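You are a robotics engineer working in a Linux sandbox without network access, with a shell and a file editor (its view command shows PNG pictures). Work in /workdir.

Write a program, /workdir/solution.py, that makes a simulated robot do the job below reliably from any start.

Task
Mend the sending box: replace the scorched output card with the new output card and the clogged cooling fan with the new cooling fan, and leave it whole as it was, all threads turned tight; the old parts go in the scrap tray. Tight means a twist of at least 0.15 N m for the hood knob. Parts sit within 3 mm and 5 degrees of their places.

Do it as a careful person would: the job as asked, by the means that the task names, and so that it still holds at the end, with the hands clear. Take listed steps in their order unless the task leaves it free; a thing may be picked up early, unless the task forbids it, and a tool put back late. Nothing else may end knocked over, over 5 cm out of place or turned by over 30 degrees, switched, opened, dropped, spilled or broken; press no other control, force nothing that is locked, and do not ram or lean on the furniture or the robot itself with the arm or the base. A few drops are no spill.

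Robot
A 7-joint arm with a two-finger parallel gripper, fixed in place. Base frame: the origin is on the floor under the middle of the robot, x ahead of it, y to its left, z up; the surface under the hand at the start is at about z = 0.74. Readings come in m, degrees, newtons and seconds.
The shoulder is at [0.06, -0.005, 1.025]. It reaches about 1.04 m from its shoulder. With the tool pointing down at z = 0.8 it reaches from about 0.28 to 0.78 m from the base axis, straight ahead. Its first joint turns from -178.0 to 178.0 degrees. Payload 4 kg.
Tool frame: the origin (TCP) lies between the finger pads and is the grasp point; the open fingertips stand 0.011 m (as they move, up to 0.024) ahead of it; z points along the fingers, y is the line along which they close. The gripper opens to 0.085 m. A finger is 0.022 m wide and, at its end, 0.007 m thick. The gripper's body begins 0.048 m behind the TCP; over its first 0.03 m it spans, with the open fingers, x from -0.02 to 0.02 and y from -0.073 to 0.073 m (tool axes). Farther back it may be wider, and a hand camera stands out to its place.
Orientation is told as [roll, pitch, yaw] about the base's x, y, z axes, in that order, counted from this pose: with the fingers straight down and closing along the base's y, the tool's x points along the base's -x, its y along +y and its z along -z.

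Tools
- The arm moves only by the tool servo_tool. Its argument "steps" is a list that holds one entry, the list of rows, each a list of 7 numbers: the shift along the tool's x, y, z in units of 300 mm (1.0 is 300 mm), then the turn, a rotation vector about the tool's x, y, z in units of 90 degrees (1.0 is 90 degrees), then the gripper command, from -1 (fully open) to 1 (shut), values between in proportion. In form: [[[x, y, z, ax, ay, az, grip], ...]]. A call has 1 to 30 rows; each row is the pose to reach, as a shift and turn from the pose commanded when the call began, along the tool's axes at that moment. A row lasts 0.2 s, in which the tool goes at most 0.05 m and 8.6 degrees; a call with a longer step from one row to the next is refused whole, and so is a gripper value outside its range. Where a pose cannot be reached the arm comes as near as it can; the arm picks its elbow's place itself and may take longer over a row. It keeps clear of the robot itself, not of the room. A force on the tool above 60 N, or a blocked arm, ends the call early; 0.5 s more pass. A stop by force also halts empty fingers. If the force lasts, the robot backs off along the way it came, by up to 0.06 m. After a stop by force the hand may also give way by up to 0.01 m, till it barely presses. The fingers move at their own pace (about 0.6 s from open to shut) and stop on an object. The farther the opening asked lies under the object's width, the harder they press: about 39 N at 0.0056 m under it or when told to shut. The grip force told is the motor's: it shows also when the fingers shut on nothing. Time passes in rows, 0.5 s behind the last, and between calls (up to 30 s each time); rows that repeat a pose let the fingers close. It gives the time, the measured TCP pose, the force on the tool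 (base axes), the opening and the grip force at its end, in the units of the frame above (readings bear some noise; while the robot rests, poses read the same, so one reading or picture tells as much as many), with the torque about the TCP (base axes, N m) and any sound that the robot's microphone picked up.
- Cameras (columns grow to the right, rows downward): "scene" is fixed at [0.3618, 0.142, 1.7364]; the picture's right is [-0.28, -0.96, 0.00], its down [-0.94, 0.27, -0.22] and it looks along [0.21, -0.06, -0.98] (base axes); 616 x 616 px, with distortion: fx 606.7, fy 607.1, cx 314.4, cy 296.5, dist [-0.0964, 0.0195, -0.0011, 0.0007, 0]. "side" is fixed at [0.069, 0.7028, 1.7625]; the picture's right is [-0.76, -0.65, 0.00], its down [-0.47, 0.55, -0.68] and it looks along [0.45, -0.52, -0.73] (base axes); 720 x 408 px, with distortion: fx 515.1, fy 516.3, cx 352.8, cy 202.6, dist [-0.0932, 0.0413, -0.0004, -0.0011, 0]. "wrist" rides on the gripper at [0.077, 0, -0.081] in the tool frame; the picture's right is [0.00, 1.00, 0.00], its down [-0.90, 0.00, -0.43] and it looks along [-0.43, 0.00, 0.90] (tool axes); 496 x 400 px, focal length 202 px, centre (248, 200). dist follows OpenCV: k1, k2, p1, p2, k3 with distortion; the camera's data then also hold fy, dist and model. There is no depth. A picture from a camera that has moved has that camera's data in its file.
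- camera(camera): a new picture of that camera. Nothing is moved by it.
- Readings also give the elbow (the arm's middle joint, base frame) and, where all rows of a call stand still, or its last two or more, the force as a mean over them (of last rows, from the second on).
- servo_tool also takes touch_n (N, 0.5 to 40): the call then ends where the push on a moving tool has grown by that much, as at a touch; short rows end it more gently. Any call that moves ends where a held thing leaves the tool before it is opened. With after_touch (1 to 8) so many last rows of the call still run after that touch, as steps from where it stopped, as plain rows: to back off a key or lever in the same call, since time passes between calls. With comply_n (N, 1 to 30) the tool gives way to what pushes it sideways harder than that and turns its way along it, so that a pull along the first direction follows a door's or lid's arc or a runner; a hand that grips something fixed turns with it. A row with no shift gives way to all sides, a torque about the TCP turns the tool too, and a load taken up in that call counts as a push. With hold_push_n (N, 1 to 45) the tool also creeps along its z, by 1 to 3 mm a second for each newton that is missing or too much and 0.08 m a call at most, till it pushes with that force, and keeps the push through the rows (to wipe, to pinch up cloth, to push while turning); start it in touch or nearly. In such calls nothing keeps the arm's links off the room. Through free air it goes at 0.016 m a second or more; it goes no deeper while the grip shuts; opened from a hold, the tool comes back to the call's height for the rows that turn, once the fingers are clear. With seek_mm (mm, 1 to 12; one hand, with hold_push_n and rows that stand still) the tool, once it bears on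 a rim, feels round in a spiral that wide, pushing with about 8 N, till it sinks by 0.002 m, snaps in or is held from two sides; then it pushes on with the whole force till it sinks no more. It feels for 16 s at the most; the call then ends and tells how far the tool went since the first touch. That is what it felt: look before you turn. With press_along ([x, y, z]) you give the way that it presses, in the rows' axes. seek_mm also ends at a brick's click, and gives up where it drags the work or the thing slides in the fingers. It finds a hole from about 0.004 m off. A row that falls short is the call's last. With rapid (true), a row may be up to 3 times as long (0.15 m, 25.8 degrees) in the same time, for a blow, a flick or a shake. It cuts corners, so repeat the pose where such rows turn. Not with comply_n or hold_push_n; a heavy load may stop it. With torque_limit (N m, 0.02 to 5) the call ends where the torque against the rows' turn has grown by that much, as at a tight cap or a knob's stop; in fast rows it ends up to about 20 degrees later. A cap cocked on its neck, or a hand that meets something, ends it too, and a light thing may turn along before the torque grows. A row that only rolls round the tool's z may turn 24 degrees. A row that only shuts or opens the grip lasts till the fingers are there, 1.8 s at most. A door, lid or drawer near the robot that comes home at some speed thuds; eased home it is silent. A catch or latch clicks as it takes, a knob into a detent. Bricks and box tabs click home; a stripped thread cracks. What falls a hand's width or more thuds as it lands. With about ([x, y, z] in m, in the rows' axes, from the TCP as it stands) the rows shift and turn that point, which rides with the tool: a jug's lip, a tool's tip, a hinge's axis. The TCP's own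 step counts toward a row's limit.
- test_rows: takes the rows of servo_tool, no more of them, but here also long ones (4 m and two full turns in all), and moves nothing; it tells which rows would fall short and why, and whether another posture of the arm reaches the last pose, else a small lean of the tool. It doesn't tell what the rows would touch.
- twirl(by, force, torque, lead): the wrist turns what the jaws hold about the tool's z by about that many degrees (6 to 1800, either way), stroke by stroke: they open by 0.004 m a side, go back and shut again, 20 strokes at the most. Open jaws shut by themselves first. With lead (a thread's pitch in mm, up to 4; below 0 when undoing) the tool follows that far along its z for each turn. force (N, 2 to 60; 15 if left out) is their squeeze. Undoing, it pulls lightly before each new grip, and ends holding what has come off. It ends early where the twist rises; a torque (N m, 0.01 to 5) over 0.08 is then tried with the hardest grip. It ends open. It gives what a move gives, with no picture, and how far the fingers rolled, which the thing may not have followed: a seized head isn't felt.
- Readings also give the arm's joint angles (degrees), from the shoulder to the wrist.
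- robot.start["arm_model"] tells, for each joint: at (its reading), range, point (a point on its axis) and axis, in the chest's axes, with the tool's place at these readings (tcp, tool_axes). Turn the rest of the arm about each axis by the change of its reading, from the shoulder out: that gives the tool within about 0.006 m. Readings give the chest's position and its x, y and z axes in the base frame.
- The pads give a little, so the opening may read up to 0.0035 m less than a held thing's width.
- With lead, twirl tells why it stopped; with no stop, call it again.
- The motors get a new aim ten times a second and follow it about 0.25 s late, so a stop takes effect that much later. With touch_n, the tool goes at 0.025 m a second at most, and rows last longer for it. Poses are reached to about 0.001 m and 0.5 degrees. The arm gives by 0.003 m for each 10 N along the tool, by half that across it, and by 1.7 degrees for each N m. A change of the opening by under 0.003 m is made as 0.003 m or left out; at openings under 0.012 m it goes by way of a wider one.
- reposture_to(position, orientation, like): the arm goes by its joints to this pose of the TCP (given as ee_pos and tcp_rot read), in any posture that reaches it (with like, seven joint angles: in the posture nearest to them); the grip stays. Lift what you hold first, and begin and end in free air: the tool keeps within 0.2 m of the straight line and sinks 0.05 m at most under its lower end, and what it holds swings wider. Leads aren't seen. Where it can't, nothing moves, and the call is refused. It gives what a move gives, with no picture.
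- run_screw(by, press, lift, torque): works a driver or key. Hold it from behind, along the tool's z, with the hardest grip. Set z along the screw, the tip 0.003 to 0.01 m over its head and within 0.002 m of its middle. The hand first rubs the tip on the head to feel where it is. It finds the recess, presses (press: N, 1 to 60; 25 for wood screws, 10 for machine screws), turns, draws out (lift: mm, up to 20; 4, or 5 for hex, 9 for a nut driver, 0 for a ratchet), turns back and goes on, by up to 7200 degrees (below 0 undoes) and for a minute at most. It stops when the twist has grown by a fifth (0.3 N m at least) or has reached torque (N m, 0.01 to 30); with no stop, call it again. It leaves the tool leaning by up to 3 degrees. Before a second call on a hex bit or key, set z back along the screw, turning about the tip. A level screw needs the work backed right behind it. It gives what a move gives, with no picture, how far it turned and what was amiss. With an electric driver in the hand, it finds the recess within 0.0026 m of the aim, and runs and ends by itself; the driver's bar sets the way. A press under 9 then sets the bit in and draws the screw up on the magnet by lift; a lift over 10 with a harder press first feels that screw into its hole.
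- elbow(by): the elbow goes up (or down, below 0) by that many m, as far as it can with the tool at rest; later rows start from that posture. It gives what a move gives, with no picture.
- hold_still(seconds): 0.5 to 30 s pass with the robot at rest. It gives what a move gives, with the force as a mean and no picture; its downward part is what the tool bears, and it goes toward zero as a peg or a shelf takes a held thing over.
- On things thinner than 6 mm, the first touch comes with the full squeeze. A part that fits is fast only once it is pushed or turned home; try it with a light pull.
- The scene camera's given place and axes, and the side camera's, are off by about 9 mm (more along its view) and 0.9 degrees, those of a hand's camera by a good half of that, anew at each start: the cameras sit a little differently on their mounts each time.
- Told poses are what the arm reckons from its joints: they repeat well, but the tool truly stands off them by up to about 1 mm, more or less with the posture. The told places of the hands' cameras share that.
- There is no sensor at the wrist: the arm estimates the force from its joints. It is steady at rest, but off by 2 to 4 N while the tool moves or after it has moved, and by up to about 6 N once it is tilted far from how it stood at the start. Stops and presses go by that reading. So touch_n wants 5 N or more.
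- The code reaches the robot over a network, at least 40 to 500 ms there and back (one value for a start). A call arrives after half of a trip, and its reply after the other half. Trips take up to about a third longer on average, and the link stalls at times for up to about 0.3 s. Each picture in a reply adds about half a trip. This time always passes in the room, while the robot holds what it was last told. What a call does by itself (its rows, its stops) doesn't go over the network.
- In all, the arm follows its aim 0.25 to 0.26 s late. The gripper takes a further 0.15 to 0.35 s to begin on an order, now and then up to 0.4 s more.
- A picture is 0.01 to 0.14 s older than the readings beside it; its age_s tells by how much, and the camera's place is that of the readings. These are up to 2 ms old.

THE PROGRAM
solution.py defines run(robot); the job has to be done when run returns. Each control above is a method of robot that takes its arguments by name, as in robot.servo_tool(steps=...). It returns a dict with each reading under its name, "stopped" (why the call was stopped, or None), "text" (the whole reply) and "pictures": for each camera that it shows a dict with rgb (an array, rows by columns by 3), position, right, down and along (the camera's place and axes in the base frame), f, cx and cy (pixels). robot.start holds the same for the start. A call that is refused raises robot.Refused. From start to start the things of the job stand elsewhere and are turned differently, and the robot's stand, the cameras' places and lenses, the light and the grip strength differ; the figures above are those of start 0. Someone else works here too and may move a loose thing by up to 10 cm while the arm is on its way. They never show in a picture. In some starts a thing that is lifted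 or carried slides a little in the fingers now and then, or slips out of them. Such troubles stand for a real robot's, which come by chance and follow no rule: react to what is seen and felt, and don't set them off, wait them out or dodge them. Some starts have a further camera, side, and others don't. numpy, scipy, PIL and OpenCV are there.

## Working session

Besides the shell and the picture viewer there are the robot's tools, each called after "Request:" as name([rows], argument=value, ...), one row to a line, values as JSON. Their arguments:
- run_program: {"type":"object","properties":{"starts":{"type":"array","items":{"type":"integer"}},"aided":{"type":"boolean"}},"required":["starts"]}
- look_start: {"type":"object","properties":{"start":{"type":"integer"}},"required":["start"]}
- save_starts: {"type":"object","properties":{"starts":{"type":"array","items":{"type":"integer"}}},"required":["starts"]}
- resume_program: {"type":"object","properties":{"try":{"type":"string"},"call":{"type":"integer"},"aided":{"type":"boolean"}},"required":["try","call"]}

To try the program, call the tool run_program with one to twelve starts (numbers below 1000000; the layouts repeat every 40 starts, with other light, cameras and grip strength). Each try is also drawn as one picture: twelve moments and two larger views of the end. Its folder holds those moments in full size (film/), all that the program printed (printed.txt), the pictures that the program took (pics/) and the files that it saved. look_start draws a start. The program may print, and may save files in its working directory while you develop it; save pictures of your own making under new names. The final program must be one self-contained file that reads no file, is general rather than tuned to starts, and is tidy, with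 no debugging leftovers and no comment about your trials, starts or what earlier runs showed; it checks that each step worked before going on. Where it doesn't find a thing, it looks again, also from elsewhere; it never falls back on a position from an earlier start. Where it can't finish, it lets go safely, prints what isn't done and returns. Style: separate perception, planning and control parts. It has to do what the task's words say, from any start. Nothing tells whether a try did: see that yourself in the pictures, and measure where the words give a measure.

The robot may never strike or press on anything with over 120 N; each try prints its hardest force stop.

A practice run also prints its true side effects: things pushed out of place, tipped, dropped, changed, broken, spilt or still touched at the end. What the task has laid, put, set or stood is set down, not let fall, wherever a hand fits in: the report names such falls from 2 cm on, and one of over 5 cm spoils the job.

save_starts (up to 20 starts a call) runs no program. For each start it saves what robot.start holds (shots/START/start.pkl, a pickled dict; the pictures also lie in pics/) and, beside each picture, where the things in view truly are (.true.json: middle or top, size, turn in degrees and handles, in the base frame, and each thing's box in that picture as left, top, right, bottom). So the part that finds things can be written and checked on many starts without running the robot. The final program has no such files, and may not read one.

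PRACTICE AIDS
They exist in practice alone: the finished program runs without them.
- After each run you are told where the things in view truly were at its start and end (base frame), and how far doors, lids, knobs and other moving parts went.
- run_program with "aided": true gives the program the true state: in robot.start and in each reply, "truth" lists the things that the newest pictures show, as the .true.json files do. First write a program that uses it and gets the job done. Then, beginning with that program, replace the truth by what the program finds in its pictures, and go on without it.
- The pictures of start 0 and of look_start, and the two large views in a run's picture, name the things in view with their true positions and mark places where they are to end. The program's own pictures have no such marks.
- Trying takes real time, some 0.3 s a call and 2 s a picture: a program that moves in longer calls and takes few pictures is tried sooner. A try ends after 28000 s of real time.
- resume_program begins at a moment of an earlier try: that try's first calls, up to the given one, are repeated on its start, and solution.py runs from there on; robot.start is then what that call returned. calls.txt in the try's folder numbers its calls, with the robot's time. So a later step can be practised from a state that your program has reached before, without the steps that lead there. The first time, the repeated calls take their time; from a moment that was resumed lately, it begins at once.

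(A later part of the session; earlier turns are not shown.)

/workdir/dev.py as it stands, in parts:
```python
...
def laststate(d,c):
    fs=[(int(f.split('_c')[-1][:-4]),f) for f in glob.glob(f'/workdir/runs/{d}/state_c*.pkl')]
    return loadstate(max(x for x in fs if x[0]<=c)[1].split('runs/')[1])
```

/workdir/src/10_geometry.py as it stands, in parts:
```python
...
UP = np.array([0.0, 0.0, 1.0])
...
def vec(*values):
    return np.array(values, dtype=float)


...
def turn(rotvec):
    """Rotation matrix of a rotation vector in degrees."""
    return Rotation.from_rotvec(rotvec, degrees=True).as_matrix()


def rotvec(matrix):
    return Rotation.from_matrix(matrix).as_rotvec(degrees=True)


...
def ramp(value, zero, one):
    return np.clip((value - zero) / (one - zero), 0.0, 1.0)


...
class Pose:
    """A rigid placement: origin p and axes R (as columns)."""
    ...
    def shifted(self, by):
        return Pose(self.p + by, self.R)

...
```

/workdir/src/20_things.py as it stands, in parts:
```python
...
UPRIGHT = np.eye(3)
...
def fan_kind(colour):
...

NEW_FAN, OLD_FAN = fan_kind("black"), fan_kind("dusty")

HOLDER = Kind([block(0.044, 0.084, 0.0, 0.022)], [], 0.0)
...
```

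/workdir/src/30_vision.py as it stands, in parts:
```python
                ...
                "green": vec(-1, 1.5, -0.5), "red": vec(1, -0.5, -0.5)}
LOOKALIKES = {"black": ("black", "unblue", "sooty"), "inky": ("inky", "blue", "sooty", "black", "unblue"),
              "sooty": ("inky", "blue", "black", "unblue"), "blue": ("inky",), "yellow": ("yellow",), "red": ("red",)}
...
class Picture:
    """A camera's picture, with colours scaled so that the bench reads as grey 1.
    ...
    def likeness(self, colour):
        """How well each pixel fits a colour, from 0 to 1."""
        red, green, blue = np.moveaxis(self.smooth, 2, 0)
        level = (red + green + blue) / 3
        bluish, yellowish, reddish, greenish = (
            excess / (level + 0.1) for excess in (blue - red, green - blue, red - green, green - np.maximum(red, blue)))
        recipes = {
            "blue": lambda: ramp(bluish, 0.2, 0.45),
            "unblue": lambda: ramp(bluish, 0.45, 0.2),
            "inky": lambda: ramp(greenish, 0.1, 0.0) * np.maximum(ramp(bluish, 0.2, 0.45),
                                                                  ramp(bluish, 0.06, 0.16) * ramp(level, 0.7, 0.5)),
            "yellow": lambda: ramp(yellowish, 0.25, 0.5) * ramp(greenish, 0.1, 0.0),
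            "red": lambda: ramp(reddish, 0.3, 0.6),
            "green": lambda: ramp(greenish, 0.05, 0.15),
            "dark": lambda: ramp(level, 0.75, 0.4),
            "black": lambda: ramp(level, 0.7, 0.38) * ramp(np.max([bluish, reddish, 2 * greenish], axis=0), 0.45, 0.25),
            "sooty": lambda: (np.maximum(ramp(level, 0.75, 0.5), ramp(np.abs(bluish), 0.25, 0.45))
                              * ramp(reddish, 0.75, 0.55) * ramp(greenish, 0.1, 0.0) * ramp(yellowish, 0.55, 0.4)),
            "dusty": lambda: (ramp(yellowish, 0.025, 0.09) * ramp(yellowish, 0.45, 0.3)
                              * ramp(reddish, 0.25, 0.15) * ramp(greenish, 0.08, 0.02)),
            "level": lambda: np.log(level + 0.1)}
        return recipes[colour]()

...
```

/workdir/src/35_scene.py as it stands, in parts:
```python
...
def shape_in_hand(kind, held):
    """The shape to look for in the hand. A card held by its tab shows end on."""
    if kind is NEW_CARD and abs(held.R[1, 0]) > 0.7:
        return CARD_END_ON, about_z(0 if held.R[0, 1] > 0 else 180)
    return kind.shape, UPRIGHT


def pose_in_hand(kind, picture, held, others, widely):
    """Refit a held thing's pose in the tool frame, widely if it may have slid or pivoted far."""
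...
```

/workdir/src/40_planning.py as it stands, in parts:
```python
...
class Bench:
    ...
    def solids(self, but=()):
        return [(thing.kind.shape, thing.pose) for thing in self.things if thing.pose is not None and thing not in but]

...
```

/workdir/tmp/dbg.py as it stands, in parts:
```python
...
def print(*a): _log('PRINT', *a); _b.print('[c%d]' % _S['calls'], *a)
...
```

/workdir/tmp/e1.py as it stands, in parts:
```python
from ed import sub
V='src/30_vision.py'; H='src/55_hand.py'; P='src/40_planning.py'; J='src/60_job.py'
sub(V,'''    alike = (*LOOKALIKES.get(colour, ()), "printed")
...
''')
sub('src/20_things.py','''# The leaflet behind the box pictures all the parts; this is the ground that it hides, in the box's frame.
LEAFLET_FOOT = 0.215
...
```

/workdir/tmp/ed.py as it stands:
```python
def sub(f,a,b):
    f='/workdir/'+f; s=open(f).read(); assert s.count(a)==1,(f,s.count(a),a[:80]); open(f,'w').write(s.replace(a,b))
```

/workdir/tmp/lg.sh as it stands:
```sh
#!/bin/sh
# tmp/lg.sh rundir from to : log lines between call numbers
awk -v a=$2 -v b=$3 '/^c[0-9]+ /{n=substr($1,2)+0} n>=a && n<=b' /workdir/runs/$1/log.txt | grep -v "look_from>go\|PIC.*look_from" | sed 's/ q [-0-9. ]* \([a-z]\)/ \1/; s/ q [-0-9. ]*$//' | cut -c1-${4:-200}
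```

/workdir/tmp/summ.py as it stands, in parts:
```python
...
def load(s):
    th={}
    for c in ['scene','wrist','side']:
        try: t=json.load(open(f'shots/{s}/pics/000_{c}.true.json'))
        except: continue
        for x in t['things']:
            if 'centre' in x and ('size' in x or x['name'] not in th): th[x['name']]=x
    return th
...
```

View /workdir/tmp/a.png

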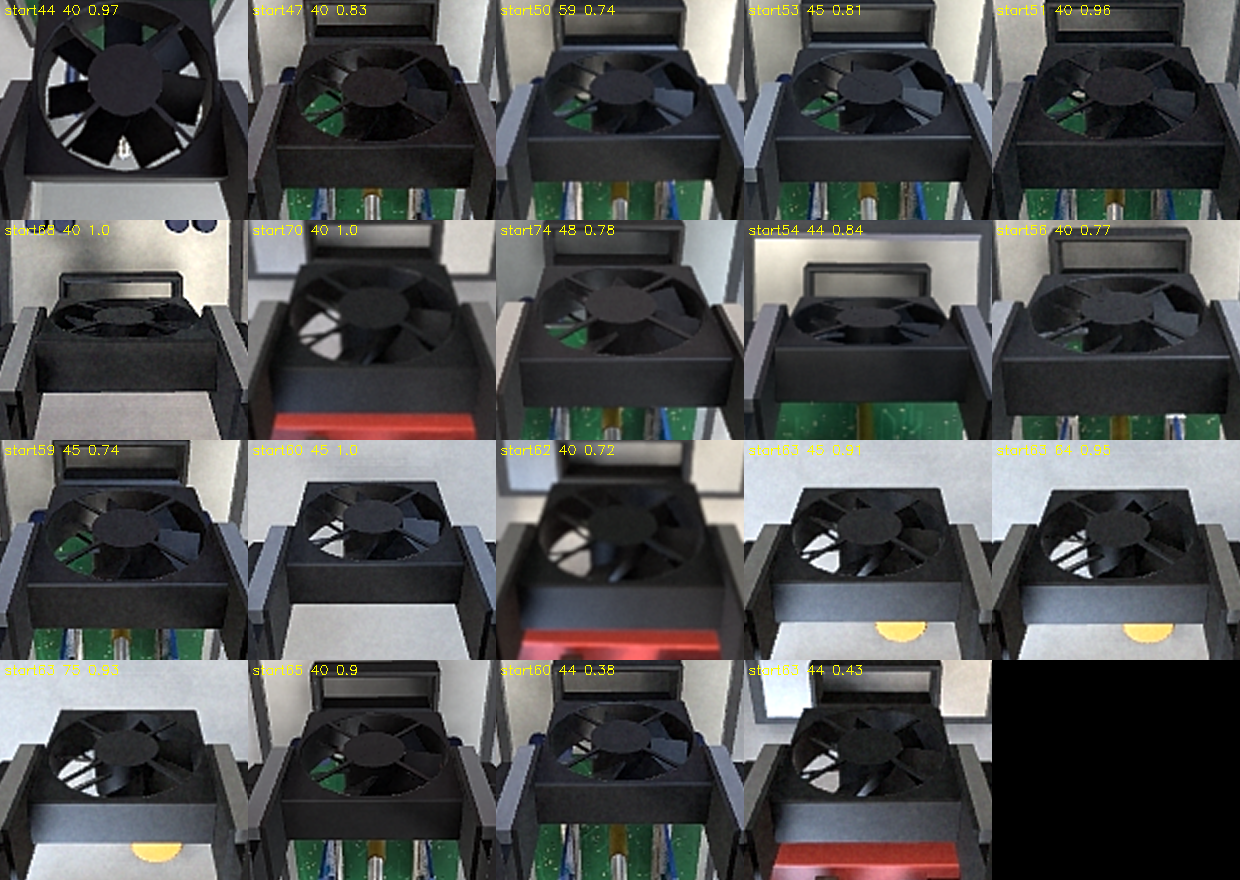

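```bash
cd /workdir && cp -r src old5 && cat > tmp/e.py <<'E'
exec(open('/workdir/tmp/ed.py').read())
sub('20_things','NEW_FAN, OLD_FAN = fan_kind("black"), fan_kind("dusty")','NEW_FAN, OLD_FAN = fan_kind("black"), fan_kind("dusty")\nFAN_IN_HAND = fan_kind("dim").shape')
sub('30_vision','''            "dark": lambda: ramp(level, 0.75, 0.4),''','''            "dark": lambda: ramp(level, 0.75, 0.4),
            "dim": lambda: ramp(level, 0.9, 0.7),''')
sub('30_vision','''LOOKALIKES = {"black": ("black", "unblue", "sooty"), ''','''LOOKALIKES = {"black": ("black", "unblue", "sooty"), "dim": ("black", "unblue", "sooty"),
              ''')
sub('35_scene','''    """The shape to look for in the hand. A card held by its tab shows end on."""''','''    """The shape to look for in the hand. A card held by its tab shows end on; the fan's top may glare."""''')
sub('35_scene','''    return kind.shape, UPRIGHT
''','''    return FAN_IN_HAND if kind is NEW_FAN else kind.shape, UPRIGHT
''')
E
cat tmp/ed.py; python3 tmp/e.py; cat > tmp/t.py <<'E'
exec(open('/workdir/dev.py').read())
cases=[c for c in pickle.load(open('/workdir/tmp/hand_cases.pkl','rb')) if c[4]=='NEW_FAN']
for c in cases:
    s=pickle.load(open(f'/workdir/runs/{c[0]}/p{c[2]:03d}.pkl','rb')); p=Picture(s['data'],Pose(*s['tool']),Pose(*s['mount']),s['opening']); p.truth=s['truth']
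    try: b,_,_=laststate(c[0],c[1])
    except Exception: continue
    b.new_fan.pose=None
    pos=(c[5]-c[6])/1e3
    y=p.tool.R[:,1]; R=p.tool.R.T@np.c_[y,np.cross(UP,y),UP]; R=Rotation.from_matrix(R).as_matrix()
    held=Pose(pos,R); wide='measure_grip' in c[3]
    f=pose_in_hand(NEW_FAN,p,held,b.solids(),wide)
    print(c[0],c[2],'old %.2f'%c[8],'new %.2f n %d'%(f.support,f.count),((f.pose.p-pos)*1e3).round(1),rotvec(f.pose.R@R.T).round(1))
    if not wide:
        print('        slid:',[ '%.2f'%pose_in_hand(NEW_FAN,p,held.shifted(vec(0,0,-dz)),b.solids(),False).support for dz in (.002,.003,.004,.006,.01)])
    else:
        for dz,piv in ((0.004,0),(0.007,0),(0.011,0),(0,12),(0,-12),(.005,8),(.005,-8)):
            h=Pose(f.pose.p-(0,0,dz),turn([0,piv,0])@f.pose.R); g=pose_in_hand(NEW_FAN,p,h,b.solids(),True)
            print('        ',dz,piv,'%.2f'%g.support,((g.pose.p-f.pose.p)*1e3).round(1),rotvec(g.pose.R@f.pose.R.T).round(1))
E
./py tmp/t.py
```

```text
def sub(f,a,b):
    f='/workdir/'+f; s=open(f).read(); assert s.count(a)==1,(f,s.count(a),a[:80]); open(f,'w').write(s.replace(a,b))
026_start44 40 old 0.97 new 0.95 n 86 [ 0.2 -0.3 -0. ] [-0.1  0.1  0.2]
        slid: ['0.95', '0.94', '0.49', '0.26', '0.19']
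026_start46 47 old 0.78 new 0.78 n 40 [ 0.2  0.  -0. ] [ 0.1  0.1 -0.1]
        slid: ['0.77', '0.35', '0.36', '0.31', '0.23']
026_start47 40 old 0.83 new 0.83 n 46 [ 0.1  0.1 -0.3] [-0.2  0.3  0.1]
        slid: ['0.84', '0.36', '0.31', '0.30', '0.49']
026_start48 40 old 0.81 new 0.81 n 43 [0.  0.  0.1] [ 0.1 -0.2 -0.1]
        slid: ['0.79', '0.29', '0.44', '0.26', '0.25']
026_start50 59 old 0.74 new 0.74 n 42 [-0.4  0.  -0.1] [ 0.1 -0.1 -0.1]
        slid: ['0.72', '0.30', '0.29', '0.37', '0.28']
026_start53 40 old 0.84 new 0.86 n 44 [-0.4 -0.1 -0.3] [ 0.3  0.4 -0.3]
        slid: ['0.90', '0.84', '0.37', '0.36', '0.27']
026_start53 45 old 0.81 new 0.81 n 43 [-0.5  0.2  0. ] [ 0.  -0.6 -0. ]
        slid: ['0.81', '0.34', '0.35', '0.30', '0.31']
027_start40 40 old 0.77 new 0.76 n 46 [-0.1 -0.  -0.2] [-0.1  0.1  0.1]
        slid: ['0.74', '0.33', '0.28', '0.27', '0.54']
027_start51 40 old 0.96 new 0.96 n 47 [-0.4  0.2 -0.3] [ 0.   0.1 -0.1]
        slid: ['0.98', '0.35', '0.37', '0.27', '0.34']
027_start52 51 old 0.93 new 0.93 n 43 [-0.3  0.3 -0.3] [ 0.1  0.3 -0.1]
        slid: ['0.90', '0.37', '0.40', '0.33', '0.33']
027_start68 40 old 1.00 new 1.00 n 34 [-0.1 -0.2  0. ] [0.  0.2 0. ]
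        slid: ['1.00', '0.21', '0.24', '0.19', '0.06']
027_start69 40 old 0.72 new 0.73 n 48 [-0.5 -0.1 -0.5] [ 0.2  0.2 -0.1]
        slid: ['0.76', '0.50', '0.41', '0.41', '0.49']
027_start70 40 old 1.00 new 1.00 n 49 [-0.4  0.1 -0.2] [ 0.   0.2 -0. ]
        slid: ['1.00', '0.96', '0.78', '0.73', '0.30']
027_start72 59 old 1.00 new 1.00 n 35 [ 0.8 -0.1  0.1] [0.  1.2 0. ]
        slid: ['1.00', '0.11', '0.08', '0.06', '0.05']
027_start74 48 old 0.78 new 0.78 n 45 [-0.3  0.1  0.1] [ 0.1  0.1 -0.2]
        slid: ['0.76', '0.40', '0.32', '0.45', '0.32']
033_start54 44 old 0.84 new 0.84 n 37 [-0.5 -0.2 -0.1] [ 0.2  0.4 -0.1]
        slid: ['0.84', '0.29', '0.27', '0.28', '0.10']
033_start55 51 old 0.72 new 0.72 n 43 [-0.6  0.  -0.1] [-0.  -0.2  0. ]
        slid: ['0.72', '0.27', '0.28', '0.22', '0.32']
033_start56 40 old 0.77 new 0.77 n 48 [-0.1  0.  -0.3] [ 0.1  0.3 -0.1]
        slid: ['0.85', '0.35', '0.41', '0.37', '0.28']
033_start58 44 old 0.73 new 0.73 n 44 [-0.4 -0.1 -0.1] [ 0.2 -0.2 -0.2]
        slid: ['0.77', '0.29', '0.27', '0.23', '0.23']
033_start59 45 old 0.74 new 0.76 n 45 [-0.4 -0.  -0.4] [-0.   0.4  0.1]
        slid: ['0.76', '0.77', '0.30', '0.40', '0.23']
033_start60 44 old 0.38 new 0.29 n 41 [-0.   0.1 -0.1] [-0.   0.5  0. ]
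        slid: ['0.33', '0.38', '0.32', '0.22', '0.35']
033_start60 45 old 1.00 new 1.00 n 63 [0.3 0.  6.2] [-0.1 -0.8  0. ]
         0.004 0 1.00 [ 0.2 -0.  -0.3] [-0.  -0.2  0. ]
         0.007 0 1.00 [ 0. -0. -0.] [-0. -0.  0.]
         0.011 0 1.00 [ 0.1 -0.  -0.2] [-0.  -0.1  0. ]
         0 12 1.00 [ 0. -0. -0.] [-0. -0.  0.]
         0 -12 1.00 [ 0. -0. -0.] [-0. -0.  0.]
         0.005 8 1.00 [ 0. -0. -0.] [-0. -0.  0.]
         0.005 -8 1.00 [ 0. -0. -0.] [-0. -0.  0.]
033_start61 40 old 0.84 new 0.84 n 44 [-0.2 -0.2 -0.2] [ 0.2  0.3 -0.1]
        slid: ['0.85', '0.35', '0.30', '0.33', '0.30']
033_start62 40 old 0.72 new 0.72 n 47 [-0.4  0.2  0.1] [ 0.1 -0.8 -0.1]
        slid: ['0.33', '0.98', '0.66', '0.65', '0.26']
033_start63 44 old 0.43 new 0.43 n 42 [ 0.5 -0.   0.4] [ 0.  -1.1  0. ]
        slid: ['0.33', '0.31', '0.31', '0.69', '0.25']
033_start63 45 old 0.91 new 0.91 n 55 [0.6 0.  8.8] [  0.2 -13.4  -0.2]
         0.004 0 0.90 [ 1.7  0.  -2.3] [ 0.1 -0.9 -0.1]
         0.007 0 0.89 [-0.3  0.   0.5] [ 0.1  0.2 -0.1]
         0.011 0 0.91 [-0.1  0.   0.1] [ 0.1  0.  -0.1]
         0 12 0.91 [-0.  0.  0.] [ 0.1  0.  -0.1]
         0 -12 0.88 [-1.5 -0.   2. ] [ 0.1  0.8 -0.1]
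         0.005 8 0.89 [-0.8  0.   1. ] [ 0.1  0.4 -0.1]
         0.005 -8 0.89 [-0.8  0.   1. ] [ 0.1  0.4 -0.1]
033_start63 63 old 0.37 new 0.37 n 43 [-0.1  0.   0.1] [ 0.  -0.3 -0. ]
        slid: ['0.30', '0.33', '0.42', '0.68', '0.23']
033_start63 64 old 0.95 new 0.95 n 57 [ 2.9 -0.   5.4] [  0.1 -14.6  -0.2]
         0.004 0 0.93 [ 0.2 -0.  -0.3] [ 0.1 -0.1 -0.1]
         0.007 0 0.89 [-0.9  0.   1.2] [ 0.   0.5 -0.1]
         0.011 0 0.93 [ 0.  -0.  -0.1] [ 0.1 -0.  -0.1]
         0 12 0.91 [-1.2  0.1  1.7] [ 0.   0.7 -0.1]
         0 -12 0.91 [-1.2  0.1  1.7] [ 0.   0.7 -0.1]
         0.005 8 0.93 [-1.7  0.   2.3] [ 0.   0.9 -0.1]
         0.005 -8 0.93 [-1.7  0.   2.3] [ 0.   0.9 -0.1]
033_start63 74 old 0.58 new 0.58 n 43 [0.2 0.  0.6] [ 0.  -1.2 -0. ]
        slid: ['0.36', '0.35', '0.27', '0.68', '0.20']
033_start63 75 old 0.93 new 0.93 n 57 [3.  0.  5.7] [ -0.  -15.2  -0. ]
         0.004 0 0.93 [-0.  0.  0.] [-0.  0. -0.]
         0.007 0 0.93 [-1.7  0.   2.3] [-0.   0.9 -0. ]
         0.011 0 0.93 [-0.2  0.   0.2] [-0.   0.1 -0. ]
         0 12 0.91 [-0.8  0.   1.1] [-0.   0.4 -0. ]
         0 -12 0.91 [-0.8  0.   1.1] [-0.   0.4 -0. ]
         0.005 8 0.91 [-2.6  0.   3.5] [-0.   1.4 -0. ]
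         0.005 -8 0.91 [-2.6  0.   3.5] [-0.   1.4 -0. ]
033_start64 55 old 0.88 new 0.88 n 50 [0.1 0.  0.2] [ 0.1 -0.1 -0.1]
        slid: ['0.36', '0.32', '0.40', '0.51', '0.22']
033_start65 40 old 0.90 new 0.90 n 40 [0.1 0.2 0.1] [-0.1 -0.4  0.1]
        slid: ['0.87', '0.34', '0.30', '0.28', '0.30']
033_start66 40 old 0.87 new 0.87 n 46 [-2.1  0.1 -0.3] [-0.1 -0.3  0.1]
        slid: ['0.87', '0.86', '0.88', '0.36', '0.30']Traceback (most recent call last):
  File "/workdir/tmp/e.py", line 2, in <module>
    sub('20_things','NEW_FAN, OLD_FAN = fan_kind("black"), fan_kind("dusty")','NEW_FAN, OLD_FAN = fan_kind("black"), fan_kind("dusty")\nFAN_IN_HAND = fan_kind("dim").shape')
    ~~~^^^^^^^^^^^^^^^^^^^^^^^^^^^^^^^^^^^^^^^^^^^^^^^^^^^^^^^^^^^^^^^^^^^^^^^^^^^^^^^^^^^^^^^^^^^^^^^^^^^^^^^^^^^^^^^^^^^^^^^^^^^^^^^^^^^^^^^^^^^^^^^^^^^^^^^^^^^^^^^^^^^^^^
  File "<string>", line 2, in sub
FileNotFoundError: [Errno 2] No such file or directory: '/workdir/20_things'
```

```bash
cd /workdir && cat > tmp/ed.py <<'E'
def sub(f,a,b):
    f='/workdir/'+(f if '/' in f else 'src/'+f+'.py'); s=open(f).read(); assert s.count(a)==1,(f,s.count(a),a[:80]); open(f,'w').write(s.replace(a,b))
E
python3 tmp/e.py && cp tmp/t.py tmp/t_fan.py && ./py tmp/t_fan.py | paste -sd' ' | sed 's/ 0\([23][0-9]_start\)/\n0\1/g; s/  */ /g' | cut -c1-420
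```

```text
026_start44 40 old 0.97 new 0.98 n 86 [ 0.2 -0.3 -0. ] [-0.1 0.1 0.2] slid: ['0.99', '0.99', '0.39', '0.35', '0.14']
026_start46 47 old 0.78 new 0.95 n 40 [ 0.2 0. -0.1] [ 0.1 0.1 -0.1] slid: ['0.97', '0.50', '0.45', '0.39', '0.42']
026_start47 40 old 0.83 new 0.93 n 46 [ 0.1 0.1 -0.3] [-0.2 0.3 0.1] slid: ['1.00', '0.49', '0.54', '0.51', '0.62']
026_start48 40 old 0.81 new 0.91 n 43 [0. 0. 0.] [ 0.1 -0.2 -0.1] slid: ['0.93', '0.50', '0.56', '0.32', '0.44']
026_start50 59 old 0.74 new 0.95 n 42 [-0.4 0. -0.1] [ 0.1 -0.1 -0.1] slid: ['0.95', '0.52', '0.48', '0.44', '0.46']
026_start53 40 old 0.84 new 0.95 n 44 [-0.4 -0.1 -0.3] [ 0.3 0.4 -0.2] slid: ['1.00', '0.60', '0.56', '0.42', '0.45']
026_start53 45 old 0.81 new 0.93 n 43 [-0.5 0.2 -0. ] [ 0. -0.6 -0. ] slid: ['0.95', '0.50', '0.49', '0.45', '0.45']
027_start40 40 old 0.77 new 0.93 n 46 [-0. -0. -0.2] [-0.1 0.1 0.1] slid: ['0.91', '0.48', '0.36', '0.47', '0.64']
027_start51 40 old 0.96 new 0.98 n 47 [-0.4 0.2 -0.3] [ 0. 0.1 -0.1] slid: ['0.98', '0.54', '0.48', '0.44', '0.51']
027_start52 51 old 0.93 new 0.98 n 43 [-0.3 0.3 -0.4] [ 0.1 0.3 -0.1] slid: ['0.98', '0.67', '0.69', '0.44', '0.57']
027_start68 40 old 1.00 new 1.00 n 34 [-0.1 -0.2 0. ] [0. 0.2 0. ] slid: ['1.00', '1.00', '0.56', '0.64', '0.17']
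027_start69 40 old 0.72 new 0.88 n 48 [-0.5 -0.1 -0.5] [ 0.2 0.2 -0.1] slid: ['0.89', '0.61', '0.63', '0.48', '0.68']
027_start70 40 old 1.00 new 1.00 n 49 [-0.5 0.1 -0.2] [ 0. 0.3 -0. ] slid: ['1.00', '0.96', '0.96', '0.75', '0.40']
027_start72 59 old 1.00 new 1.00 n 35 [ 0.8 -0.1 0.1] [0. 1.2 0. ] slid: ['0.54', '0.51', '0.58', '0.25', '0.13']
027_start74 48 old 0.78 new 0.98 n 45 [-0.3 0.1 0. ] [ 0.2 0.1 -0.2] slid: ['0.96', '0.44', '0.55', '0.52', '0.46']
033_start54 44 old 0.84 new 1.00 n 37 [-0.5 -0.2 -0.1] [ 0.2 0.4 -0.1] slid: ['1.00', '0.32', '0.37', '0.44', '0.28']
033_start55 51 old 0.72 new 0.91 n 43 [-0.7 0. -0.2] [-0. -0.2 0. ] slid: ['0.93', '0.41', '0.38', '0.35', '0.44']
033_start56 40 old 0.77 new 1.00 n 48 [-0.1 0. -0.3] [ 0. 0.4 -0. ] slid: ['1.00', '0.60', '0.54', '0.51', '0.43']
033_start58 44 old 0.73 new 0.91 n 44 [-0.4 -0.1 -0.1] [ 0.2 -0.2 -0.2] slid: ['0.93', '0.36', '0.38', '0.40', '0.35']
033_start59 45 old 0.74 new 0.89 n 45 [-0.4 -0. -0.4] [-0.1 0.4 0.1] slid: ['0.93', '0.91', '0.52', '0.46', '0.37']
033_start60 44 old 0.38 new 0.46 n 41 [0.4 0.1 0.4] [ 0. -0.6 -0.1] slid: ['0.58', '0.52', '0.43', '0.59', '0.63']
033_start60 45 old 1.00 new 1.00 n 63 [0.3 0. 6.2] [-0.1 -0.8 0. ] 0.004 0 1.00 [ 0.2 -0. -0.2] [-0. -0.2 0. ] 0.007 0 1.00 [-0. -0. 0.] [-0. -0. 0.] 0.011 0 1.00 [ 0.1 -0. -0.2] [-0. -0.1 0. ] 0 12 1.00 [ 0. -0. -0.] [-0. -0. 0.] 0 -12 1.00 [ 0. -0. -0.] [-0. -0. 0.] 0.005 8 1.00 [ 0. -0. -0.] [-0. -0. 0.] 0.005 -8 1.00 [ 0. -0. -0.] [-0. -0. 0.]
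033_start61 40 old 0.84 new 0.95 n 44 [-0.2 -0.2 -0.2] [ 0.2 0.3 -0.1] slid: ['0.98', '0.47', '0.57', '0.39', '0.42']
033_start62 40 old 0.72 new 1.00 n 48 [-0.5 0.2 -0. ] [ 0.4 -0.2 -0.4] slid: ['1.00', '0.98', '0.70', '0.64', '0.33']
033_start63 44 old 0.43 new 1.00 n 42 [ 0.2 -0.1 -0.4] [ 0. 0.1 -0. ] slid: ['1.00', '0.59', '0.63', '0.74', '0.48']
033_start63 45 old 0.91 new 1.00 n 63 [ 0. -0.1 -0.1] [ 0.1 -0. -0.1] 0.004 0 1.00 [ 0.3 0. -0.4] [ 0. -0.3 -0. ] 0.007 0 1.00 [ 0.5 0. -0.6] [ 0. -0.5 -0. ] 0.011 0 1.00 [ 0.4 0. -0.5] [ 0. -0.4 -0. ] 0 12 1.00 [ 0.2 0. -0.2] [ 0. -0.2 -0. ] 0 -12 1.00 [ 0.2 0. -0.3] [ 0. -0.2 -0. ] 0.005 8 1.00 [ 0.5 0. -0.6] [ 0. -0.5 -0. ] 0.005 -8 1.00 [ 0.5 0. -0.6] [ 0. -0.5 -0. ]
033_start63 63 old 0.37 new 1.00 n 42 [-0.2 0.1 -0.1] [ 0.1 0.1 -0.1] slid: ['1.00', '0.70', '0.58', '0.69', '0.38']
033_start63 64 old 0.95 new 1.00 n 65 [-0.2 0. 0. ] [ 0.1 -0.1 -0.1] 0.004 0 1.00 [ 0.2 0. -0.2] [-0. -0.2 -0.1] 0.007 0 1.00 [ 0.2 0. -0.2] [-0. -0.2 -0.1] 0.011 0 1.00 [ 0.2 0. -0.3] [-0. -0.2 -0.1] 0 12 1.00 [-0.1 -0. 0.1] [-0. 0.1 -0.1] 0 -12 1.00 [ 0. 0. -0.] [-0. -0. -0.1] 0.005 8 1.00 [ 0. -0. -0.] [-0. -0. -0.1] 0.005 -8 1.00 [ 0. -0. -0.] [-0. -0. -0.1]
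033_start63 74 old 0.58 new 1.00 n 43 [-0.1 0. 0.1] [-0. -0.1 0. ] slid: ['1.00', '0.74', '0.66', '0.74', '0.44']
033_start63 75 old 0.93 new 1.00 n 65 [-0. 0. 0.1] [-0.1 -0.4 0. ] 0.004 0 1.00 [ 0.1 0. -0.1] [-0. -0.1 -0. ] 0.007 0 1.00 [ 0.1 0. -0.1] [-0. -0.1 -0. ] 0.011 0 1.00 [ 0. -0. -0.] [-0. -0. -0.] 0 12 1.00 [ 0. -0. -0.] [-0. -0. -0.] 0 -12 1.00 [ 0. -0. -0.] [-0. -0. -0.] 0.005 8 1.00 [ 0.1 0. -0.2] [-0. -0.2 -0. ] 0.005 -8 1.00 [ 0.1 0. -0.2] [-0. -0.2 -0. ]
033_start64 55 old 0.88 new 1.00 n 50 [0.1 0. 0.1] [ 0.1 -0.2 -0.1] slid: ['0.71', '0.46', '0.56', '0.62', '0.56']
033_start65 40 old 0.90 new 0.95 n 40 [0.1 0.2 0.1] [-0.1 -0.4 0.1] slid: ['0.95', '0.42', '0.38', '0.39', '0.38']
033_start66 40 old 0.87 new 0.96 n 46 [-2.1 0.1 -0.3] [-0.1 -0.3 0.1] slid: ['0.98', '0.95', '0.98', '0.47', '0.43']
```

```bash
cd /workdir && ./py - <<'E'
import pickle,numpy as np
cs=pickle.load(open('/workdir/tmp/hand_cases.pkl','rb'))
for k in ('NEW_CARD','KNOB','HOOD'):
    print(k,sorted((c[8],c[0][2:].replace('_start','/')) for c in cs if c[4]==k)[:14])
E
grep -h "fit check_seated" runs/0{26,27,33}_*/log.txt | awk '{print $5, $0}' | sed 's/.*check_seated//' | awk '{z=$3; gsub(/\]/,"",z); k=(z>800)?"knob":(z<760)?"hood":"part"; print k, $0}' | grep -c part; for d in runs/0{26,27,33}_*; do echo -n "$d "; grep -h "fit check_seated" $d/log.txt | sed 's/.* x \[\(.*\)\] supp\(.*\)/\2/' | tr '\n' '|'; echo; done
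```

```text
NEW_CARD [(0.54, '3/59'), (0.67, '7/74'), (0.71, '7/72'), (0.75, '3/61'), (0.75, '7/69'), (0.78, '3/66'), (0.79, '3/60'), (0.81, '3/58'), (0.82, '3/56'), (0.84, '7/52'), (0.84, '7/68'), (0.86, '7/40'), (0.87, '3/55'), (0.89, '7/72')]
KNOB [(0.55, '3/54'), (0.65, '7/51'), (0.7, '3/64'), (0.75, '6/53'), (0.77, '3/58'), (0.81, '7/51'), (0.81, '7/70'), (0.82, '6/44'), (0.83, '7/68'), (0.89, '7/51'), (0.93, '7/51'), (0.93, '7/51'), (0.93, '7/70'), (0.93, '7/74')]
HOOD [(0.98, '7/51'), (0.99, '3/55'), (0.99, '3/58'), (0.99, '3/59'), (0.99, '3/62'), (0.99, '3/63'), (0.99, '6/48'), (0.99, '6/50'), (0.99, '6/53'), (0.99, '7/52'), (0.99, '7/69'), (0.99, '7/70'), (0.99, '7/74'), (1.0, '3/54')]
46
runs/026_start44  0.75 n 59| 1.00 n 35| 1.00 n 427| 1.00 n 34|
runs/026_start46  0.72 n 57| 1.00 n 35| 1.00 n 394| 1.00 n 33|
runs/026_start47  0.77 n 60| 0.97 n 35| 1.00 n 413| 1.00 n 33|
runs/026_start48  0.81 n 59| 1.00 n 34| 1.00 n 408| 1.00 n 33|
runs/026_start50  0.71 n 62| 0.97 n 33| 1.00 n 405| 0.97 n 35|
runs/026_start53  0.67 n 88| 0.97 n 33| 1.00 n 409| 1.00 n 34|
runs/027_start40  0.52 n 87| 1.00 n 35| 1.00 n 419| 1.00 n 33|
runs/027_start42 
runs/027_start51  0.80 n 60| 1.00 n 36| 1.00 n 426| 1.00 n 34| 1.00 n 32| 1.00 n 33| 1.00 n 33| 1.00 n 33| 1.00 n 32|
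runs/027_start52  0.78 n 74| 1.00 n 34| 1.00 n 405| 0.97 n 33|
runs/027_start57 
runs/027_start68  0.84 n 57| 1.00 n 33| 1.00 n 344| 1.00 n 34|
runs/027_start69  0.70 n 90| 1.00 n 34| 1.00 n 431| 1.00 n 35|
runs/027_start70  0.66 n 56| 1.00 n 35| 1.00 n 432| 0.09 n 34| 1.00 n 34|
runs/027_start72  0.70 n 64| 0.97 n 35| 1.00 n 431| 1.00 n 34|
runs/027_start74  0.78 n 59| 1.00 n 35| 1.00 n 433| 0.18 n 34| 1.00 n 34|
runs/033_start54  0.78 n 55| 0.97 n 35| 1.00 n 409| 1.00 n 34|
runs/033_start55  0.69 n 86| 1.00 n 33| 1.00 n 403| 1.00 n 33|
runs/033_start56  0.72 n 94| 0.97 n 34| 1.00 n 450| 1.00 n 37|
runs/033_start58  0.53 n 57| 1.00 n 33| 1.00 n 415| 1.00 n 34|
runs/033_start59  0.66 n 88| 0.97 n 34| 1.00 n 414| 1.00 n 34|
runs/033_start60  0.78 n 85| 1.00 n 35| 1.00 n 400| 1.00 n 33|
runs/033_start61  0.76 n 71| 0.97 n 34| 1.00 n 411| 1.00 n 34|
runs/033_start62  0.76 n 58| 1.00 n 35| 1.00 n 430| 0.97 n 34|
runs/033_start63  0.76 n 62| 0.26 n 34| 0.35 n 31| 1.00 n 408| 1.00 n 34|
runs/033_start64  0.74 n 91| 1.00 n 37| 1.00 n 431| 1.00 n 36|
runs/033_start65  0.73 n 56| 1.00 n 33| 1.00 n 394| 1.00 n 34|
runs/033_start66  0.80 n 59| 1.00 n 34| 1.00 n 420| 0.97 n 34|
```

```bash
cd /workdir && tmp/lg.sh 033_start63 210 258 210 | grep -v "close_in\|genexpr" | head -70; ./py - <<'E'
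import pickle,glob
for n in (76,77,78,79,80):
    s=pickle.load(open(f'/workdir/runs/033_start63/p{n:03d}.pkl','rb')); print(n,[t for t in s['truth'] if 'fan' in t['name']])
E
```

```text
c210 t789 fit_part>hover>go [0.6748, 0.0072, 0.8249] [0.1, 15.1, -90.0] F [-1.8, -0.7, 1.3] w 0.05 31.1
c211 PIC 65 fit_part>hover
    fit measure_box [675.   79.8 739. ] y0.2 t0.1 x [ 0.21  0.42  0.07 -0.04 -0.04 -0.  ] supp 1.00 n 384
c212 t791 fit_part [0.6751, 0.0072, 0.8223] [0.1, 15.1, -90.0] F [0.0, 0.4, 0.5] w 0.05 30.5
c213 t793 fit_part>sink_fan>feel [0.6754, 0.0074, 0.8167] [0.1, 15.0, -90.0] F [-0.1, -0.7, 1.1] w 0.05 30.7 stopped in row 6: TOUCH
    height_over 11.3 off [-0.24  0.49]
c214 t805 fit_part>sink_fan>seek [0.6752, 0.0146, 0.805] [0.3, 13.6, -90.6] F [-0.1, -1.0, 0.9] w 0.05 31.7 the tool went since the first touch: [-0.0002, 0.0076, -0.0088] | stopped in row 2: it sank and bears 
    height_over -0.7 off [-0.26 -6.06]
c215 t807 fit_part>let_go>set_opening [0.6752, 0.0146, 0.805] [0.3, 13.7, -90.6] F [0.0, -0.7, 0.6] w 0.0659 0.1
c216 t809 fit_part>let_go [0.6757, 0.0035, 0.849] [0.3, 13.7, -90.6] F [-0.3, -1.2, -0.4] w 0.0659 0.0
PRINT fit the new fan: the arm fell short of its goal
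c221 t819 unwind [0.6736, 0.0822, 0.9169] [0.0, 0.0, 158.0] F [-0.2, -1.1, 0.5] w 0.0848 0.1 out of reach, approached as far as the arm can: row 1 (row 1: joint 7 at its end (1 is at the shoulder); short by 0.0
c222 t834 unwind>reposture [0.4809, 0.054, 1.0753] [0.2, 0.3, -172.1] F [0.5, -1.1, 0.5] w 0.0848 0.1
    search NEW_FAN [674.6  10.9 746.4] y0.1 t90.0 score 0.43 supp 0.75 1.1s
    search NEW_FAN [670.   10.9 746.6] y89.8 t90.0 score 0.40 supp 0.49 1.7s
    search_tumbled NEW_FAN [675.4  17.5 778.7] y-179.9 t179.7 score 0.84 supp 0.93 9.4s
    plan_move new fan w 50/66 dislike 4 yaw -90 lean [-0.31 -0.08] 0.1s
c235 t874 fit_part>fetch>pick_up>take>reach_for>go [0.6752, 0.018, 0.8467] [0.0, -0.2, -89.8] F [-0.2, -0.2, 1.5] w 0.0659 0.0
c236 PIC 73 fit_part>fetch>pick_up>take>reach_for>confirm
    fit measure_box [674.6  79.4 738.5] y0.2 t0.0 x [-0.4  -0.39 -0.47  0.01 -0.04 -0.02] supp 1.00 n 332
c240 t883 fit_part>fetch>pick_up>take>close_on>close_on>set_opening [0.6748, 0.0177, 0.8018] [0.0, 0.3, -89.8] F [0.4, 0.2, 0.3] w 0.05 31.0
c241 t886 fit_part>fetch>pick_up>take>lift [0.675, 0.017, 0.8302] [0.1, 0.4, -89.8] F [0.2, -0.1, -0.7] w 0.05 31.1
c242 t888 fit_part>hover [0.675, 0.0177, 0.8474] [0.1, 0.4, -89.8] F [-1.9, -1.1, -1.5] w 0.05 30.4
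c243 PIC 74 fit_part>hover
    fit measure_box [674.7  79.4 738.6] y0.2 t0.0 x [ 0.16 -0.01 -0.3   0.01 -0.03  0.01] supp 1.00 n 332
    pose_in_hand NEW_FAN [-0.2 -0.  23.4] moved [ 0.16 -0.    0.56] rot [ 0.01 -1.35 -0.01] supp 0.58 n 43 spread [0.29 0.43 0.75] 0.1s
c244 t894 fit_part>measure_grip>go [0.5324, 0.1473, 0.8292] [0.1, 0.3, -89.8] F [0.3, -0.2, -0.2] w 0.05 30.5
c245 PIC 75 fit_part>measure_grip
    pose_in_hand NEW_FAN [ 2.7  0.  28.6] moved [3.08 0.01 5.68] rot [  0.01 -15.33  -0.05] supp 0.93 n 57 spread [0.74 1.02 0.42] 0.4s
c246 t900 fit_part>hover>go [0.6752, 0.0069, 0.8261] [0.0, 15.8, -89.9] F [-2.1, 0.1, -0.4] w 0.05 31.1
c247 PIC 76 fit_part>hover
    fit measure_box [674.8  79.7 738.6] y0.2 t0.0 x [ 0.07  0.27 -0.3  -0.03 -0.   -0.02] supp 1.00 n 379
c248 t902 fit_part [0.6749, 0.0079, 0.8225] [0.0, 15.8, -89.9] F [-0.6, -0.7, 1.5] w 0.05 30.6
c249 t905 fit_part>sink_fan>feel [0.6752, 0.0074, 0.8125] [0.0, 15.8, -89.9] F [0.0, -0.7, 0.4] w 0.05 30.6 stopped in row 9: TOUCH
    height_over 6.8 off [-0.21 -0.07]
c250 t923 fit_part>sink_fan>seek [0.6745, 0.0076, 0.8084] [0.0, 15.6, -91.8] F [-2.3, 0.9, 8.8] w 0.0504 31.0 the tool went since the first touch: [-0.0009, 0.0002, -0.004]
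    height_over 2.7 off [ 0.15 -0.17]
c251 t925 fit_part>let_go>set_opening [0.6745, 0.0076, 0.8084] [0.0, 15.5, -91.8] F [-0.6, 1.5, 0.2] w 0.0659 0.0
c252 t928 fit_part>let_go [0.673, -0.0047, 0.846] [-0.6, 15.6, -92.0] F [-1.2, 0.4, 1.7] w 0.0659 0.1
c253 t929 fit_part>let_go [0.6736, -0.0045, 0.8521] [0.2, 15.5, -91.7] F [0.8, 1.7, -0.1] w 0.0659 0.1
    fit measure_box [674.6  79.6 738.8] y0.2 t0.0 x [-0.2  -0.16 -0.17 -0.   -0.03 -0.02] supp 0.97 n 567
    fit check_seated [674.8  18.4 775.6] y-179.7 t0.3 x [ 0.06  0.81 -3.35 -0.18  0.19  0.18] supp 0.35 n 31
=== done fit the new fan c257
76 [{'name': 'cooling fan', 'centre': [0.675, 0.013, 0.805], 'size': [0.015, 0.05, 0.05], 'yaw': -90.0, 'tilt': 165, 'foot_top_z': [0.779, 0.831]}, {'name': 'clogged cooling fan', 'centre': [0.642, -0.155, 0.769], 'size': [0.015, 0.05, 0.05], 'yaw': -180.0, 'tilt': 0, 'foot_top_z': [0.744, 0.794]}]
77 [{'name': 'cooling fan', 'centre': [0.675, 0.012, 0.789], 'size': [0.015, 0.05, 0.05], 'yaw': -90.0, 'tilt': 165, 'foot_top_z': [0.763, 0.815]}, {'name': 'clogged cooling fan', 'centre': [0.642, -0.155, 0.769], 'size': [0.015, 0.05, 0.05], 'yaw': -180.0, 'tilt': 0, 'foot_top_z': [0.744, 0.794]}]
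78 [{'name': 'cooling fan', 'centre': [0.675, 0.012, 0.789], 'size': [0.015, 0.05, 0.05], 'yaw': -90.0, 'tilt': 165, 'foot_top_z': [0.763, 0.815]}, {'name': 'clogged cooling fan', 'centre': [0.642, -0.155, 0.769], 'size': [0.015, 0.05, 0.05], 'yaw': -180.0, 'tilt': 0, 'foot_top_z': [0.744, 0.794]}]
79 [{'name': 'cooling fan', 'centre': [0.675, 0.012, 0.789], 'size': [0.015, 0.05, 0.05], 'yaw': -90.0, 'tilt': 165, 'foot_top_z': [0.763, 0.815]}, {'name': 'clogged cooling fan', 'centre': [0.642, -0.155, 0.769], 'size': [0.015, 0.05, 0.05], 'yaw': -180.0, 'tilt': 0, 'foot_top_z': [0.744, 0.794]}]
80 [{'name': 'cooling fan', 'centre': [0.675, 0.012, 0.789], 'size': [0.015, 0.05, 0.05], 'yaw': -90.0, 'tilt': 165, 'foot_top_z': [0.763, 0.815]}, {'name': 'clogged cooling fan', 'centre': [0.642, -0.155, 0.769], 'size': [0.015, 0.05, 0.05], 'yaw': -180.0, 'tilt': 0, 'foot_top_z': [0.744, 0.794]}]
```

```bash
cd /workdir && ls runs/033_start63 | grep -v "^p0\|^state"; ./py - <<'E'
import pickle,glob
for f in sorted(glob.glob('/workdir/runs/033_start63/p0*.pkl'))[76:]:
    s=pickle.load(open(f,'rb')); print(f[-8:],[(t['name'],t.get('centre'),t.get('tilt')) for t in s['truth'] if t['name'] in('cooling fan','hood','hood knob') or 'hood' in t['name']])
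E
tmp/lg.sh 033_start63 262 285 200 | grep -v "close_in\|genexpr"; cat runs/033_start63/printed.txt | tail -5
```

```text
calls.txt
film
film.png
log.txt
pics
printed.txt
solution.py
p077.pkl [('cooling fan', [0.675, 0.012, 0.789], 165), ('sending box hood', [0.507, -0.155, 0.78], 0), ('hood knob', [0.546, 0.06, 0.748], 0)]
p078.pkl [('cooling fan', [0.675, 0.012, 0.789], 165), ('sending box hood', [0.507, -0.155, 0.78], 0), ('hood knob', [0.546, 0.06, 0.748], 0)]
p079.pkl [('cooling fan', [0.675, 0.012, 0.789], 165), ('sending box hood', [0.507, -0.155, 0.78], 0), ('hood knob', [0.546, 0.06, 0.748], 0)]
p080.pkl [('cooling fan', [0.675, 0.012, 0.789], 165), ('sending box hood', [0.507, -0.155, 0.78], 0), ('hood knob', [0.546, 0.06, 0.748], 0)]
p081.pkl [('cooling fan', [0.675, 0.012, 0.789], 165), ('sending box hood', [0.507, -0.155, 0.78], 0), ('hood knob', [0.546, 0.06, 0.748], 0)]
p082.pkl [('cooling fan', [0.675, 0.012, 0.789], 165), ('sending box hood', [0.507, -0.155, 0.78], 0), ('hood knob', [0.546, 0.06, 0.748], 0)]
p083.pkl [('cooling fan', [0.675, 0.012, 0.789], 165), ('sending box hood', [0.507, -0.155, 0.78], 0), ('hood knob', [0.546, 0.06, 0.748], 0)]
p084.pkl [('cooling fan', [0.675, 0.012, 0.789], 165), ('sending box hood', [0.675, 0.08, 0.892], 0), ('hood knob', [0.546, 0.06, 0.748], 0)]
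p085.pkl [('cooling fan', [0.675, 0.013, 0.787], 168), ('sending box hood', [0.675, 0.08, 0.789], 1), ('hood knob', [0.546, 0.06, 0.748], 0)]
p086.pkl [('cooling fan', [0.675, 0.013, 0.787], 168), ('sending box hood', [0.675, 0.08, 0.789], 1), ('hood knob', [0.546, 0.06, 0.748], 0)]
p087.pkl [('cooling fan', [0.675, 0.013, 0.787], 168), ('sending box hood', [0.675, 0.08, 0.789], 1), ('hood knob', [0.546, 0.06, 0.748], 0)]
p088.pkl [('cooling fan', [0.675, 0.013, 0.787], 168), ('sending box hood', [0.675, 0.08, 0.789], 1), ('hood knob', [0.546, 0.06, 0.748], 0)]
p089.pkl [('cooling fan', [0.675, 0.013, 0.787], 168), ('sending box hood', [0.675, 0.08, 0.789], 1), ('hood knob', [0.546, 0.06, 0.748], 0)]
p090.pkl [('cooling fan', [0.675, 0.013, 0.787], 168), ('sending box hood', [0.675, 0.08, 0.789], 1), ('hood knob', [0.675, 0.08, 0.863], 0)]
p091.pkl [('cooling fan', [0.674, 0.013, 0.787], 168), ('sending box hood', [0.675, 0.08, 0.789], 1), ('hood knob', [0.675, 0.08, 0.853], 0)]
p092.pkl [('cooling fan', [0.674, 0.018, 0.78], 180), ('sending box hood', [0.674, 0.08, 0.787], 0), ('hood knob', [0.675, 0.08, 0.835], 0)]
p093.pkl [('cooling fan', [0.674, 0.018, 0.78], 180), ('sending box hood', [0.674, 0.08, 0.787], 0), ('hood knob', [0.675, 0.08, 0.835], 0)]
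    search HOOD [ 506.8 -155.   738.7] y179.9 t0.1 score 0.99 supp 1.00 0.6s
    plan_move hood w 30/52 dislike 3 yaw 90 lean [0.01 0.1 ] 0.0s
c266 t958 fit_hood>fetch>pick_up>take>reach_for>go [0.5075, -0.1546, 0.877] [0.1, -0.1, 89.9] F [-0.5, -0.3, 1.1] w 0.0521 0.1
c267 PIC 83 fit_hood>fetch>pick_up>take>reach_for>confirm
c271 t966 fit_hood>fetch>pick_up>take>close_on>close_on>set_opening [0.5071, -0.1557, 0.8323] [0.0, 0.0, 89.9] F [0.8, -0.1, 1.7] w 0.03 30.7
c272 t969 fit_hood>fetch>pick_up>take>lift [0.5073, -0.1555, 0.8593] [0.0, 0.0, 89.9] F [-0.7, 0.1, -2.7] w 0.03 31.6
c273 t976 fit_hood>go [0.6607, 0.0594, 0.9491] [-0.1, 0.2, -105.7] F [0.2, -0.3, -1.1] w 0.03 30.6
c274 t978 fit_hood>go [0.6749, 0.08, 0.9444] [-0.3, 0.0, -89.8] F [-1.0, 1.0, -0.2] w 0.03 30.7
c275 PIC 84 fit_hood
    pose_in_hand HOOD [-0.3  0.1 93.4] moved [ 0.3   0.08 -0.14] rot [-0.09 -0.08 -0.03] supp 0.99 n 289 spread [0.05 0.04 0.04] 0.5s
c276 t981 fit_hood [0.6749, 0.08, 0.9444] [-0.3, 0.0, -89.8] F [-1.0, 1.0, -0.2] w 0.03 31.3
c277 t988 fit_hood>feel [0.6753, 0.08, 0.8415] [-0.2, -0.1, -89.8] F [-1.0, -0.5, 0.2] w 0.03 31.0 stopped in row 28: TOUCH
    height_over 2.2 off [0.3 0. ]
c278 t989 fit_hood>let_go>set_opening [0.675, 0.0798, 0.8415] [-0.3, -0.1, -89.8] F [-0.3, -2.4, 0.5] w 0.0525 0.2
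c279 t992 fit_hood>let_go [0.6748, 0.0797, 0.8865] [-0.3, -0.1, -89.8] F [0.0, 1.6, 2.2] w 0.0525 0.0
    fit measure_box [675.   79.4 740.8] y0.1 t0.5 x [ 0.28 -0.15  1.84 -0.51 -0.07 -0.01] supp 0.99 n 645
    fit check_seated [674.7  79.  748. ] y0.2 t1.1 x [-0.32 -0.36  2.03 -1.03  0.27  0.05] supp 1.00 n 408
=== done put the hood back c283
[c162] fit the new fan: the new fan does not sit in its place
[c220] fit the new fan: the arm fell short of its goal
[c314] The box is mended.
```

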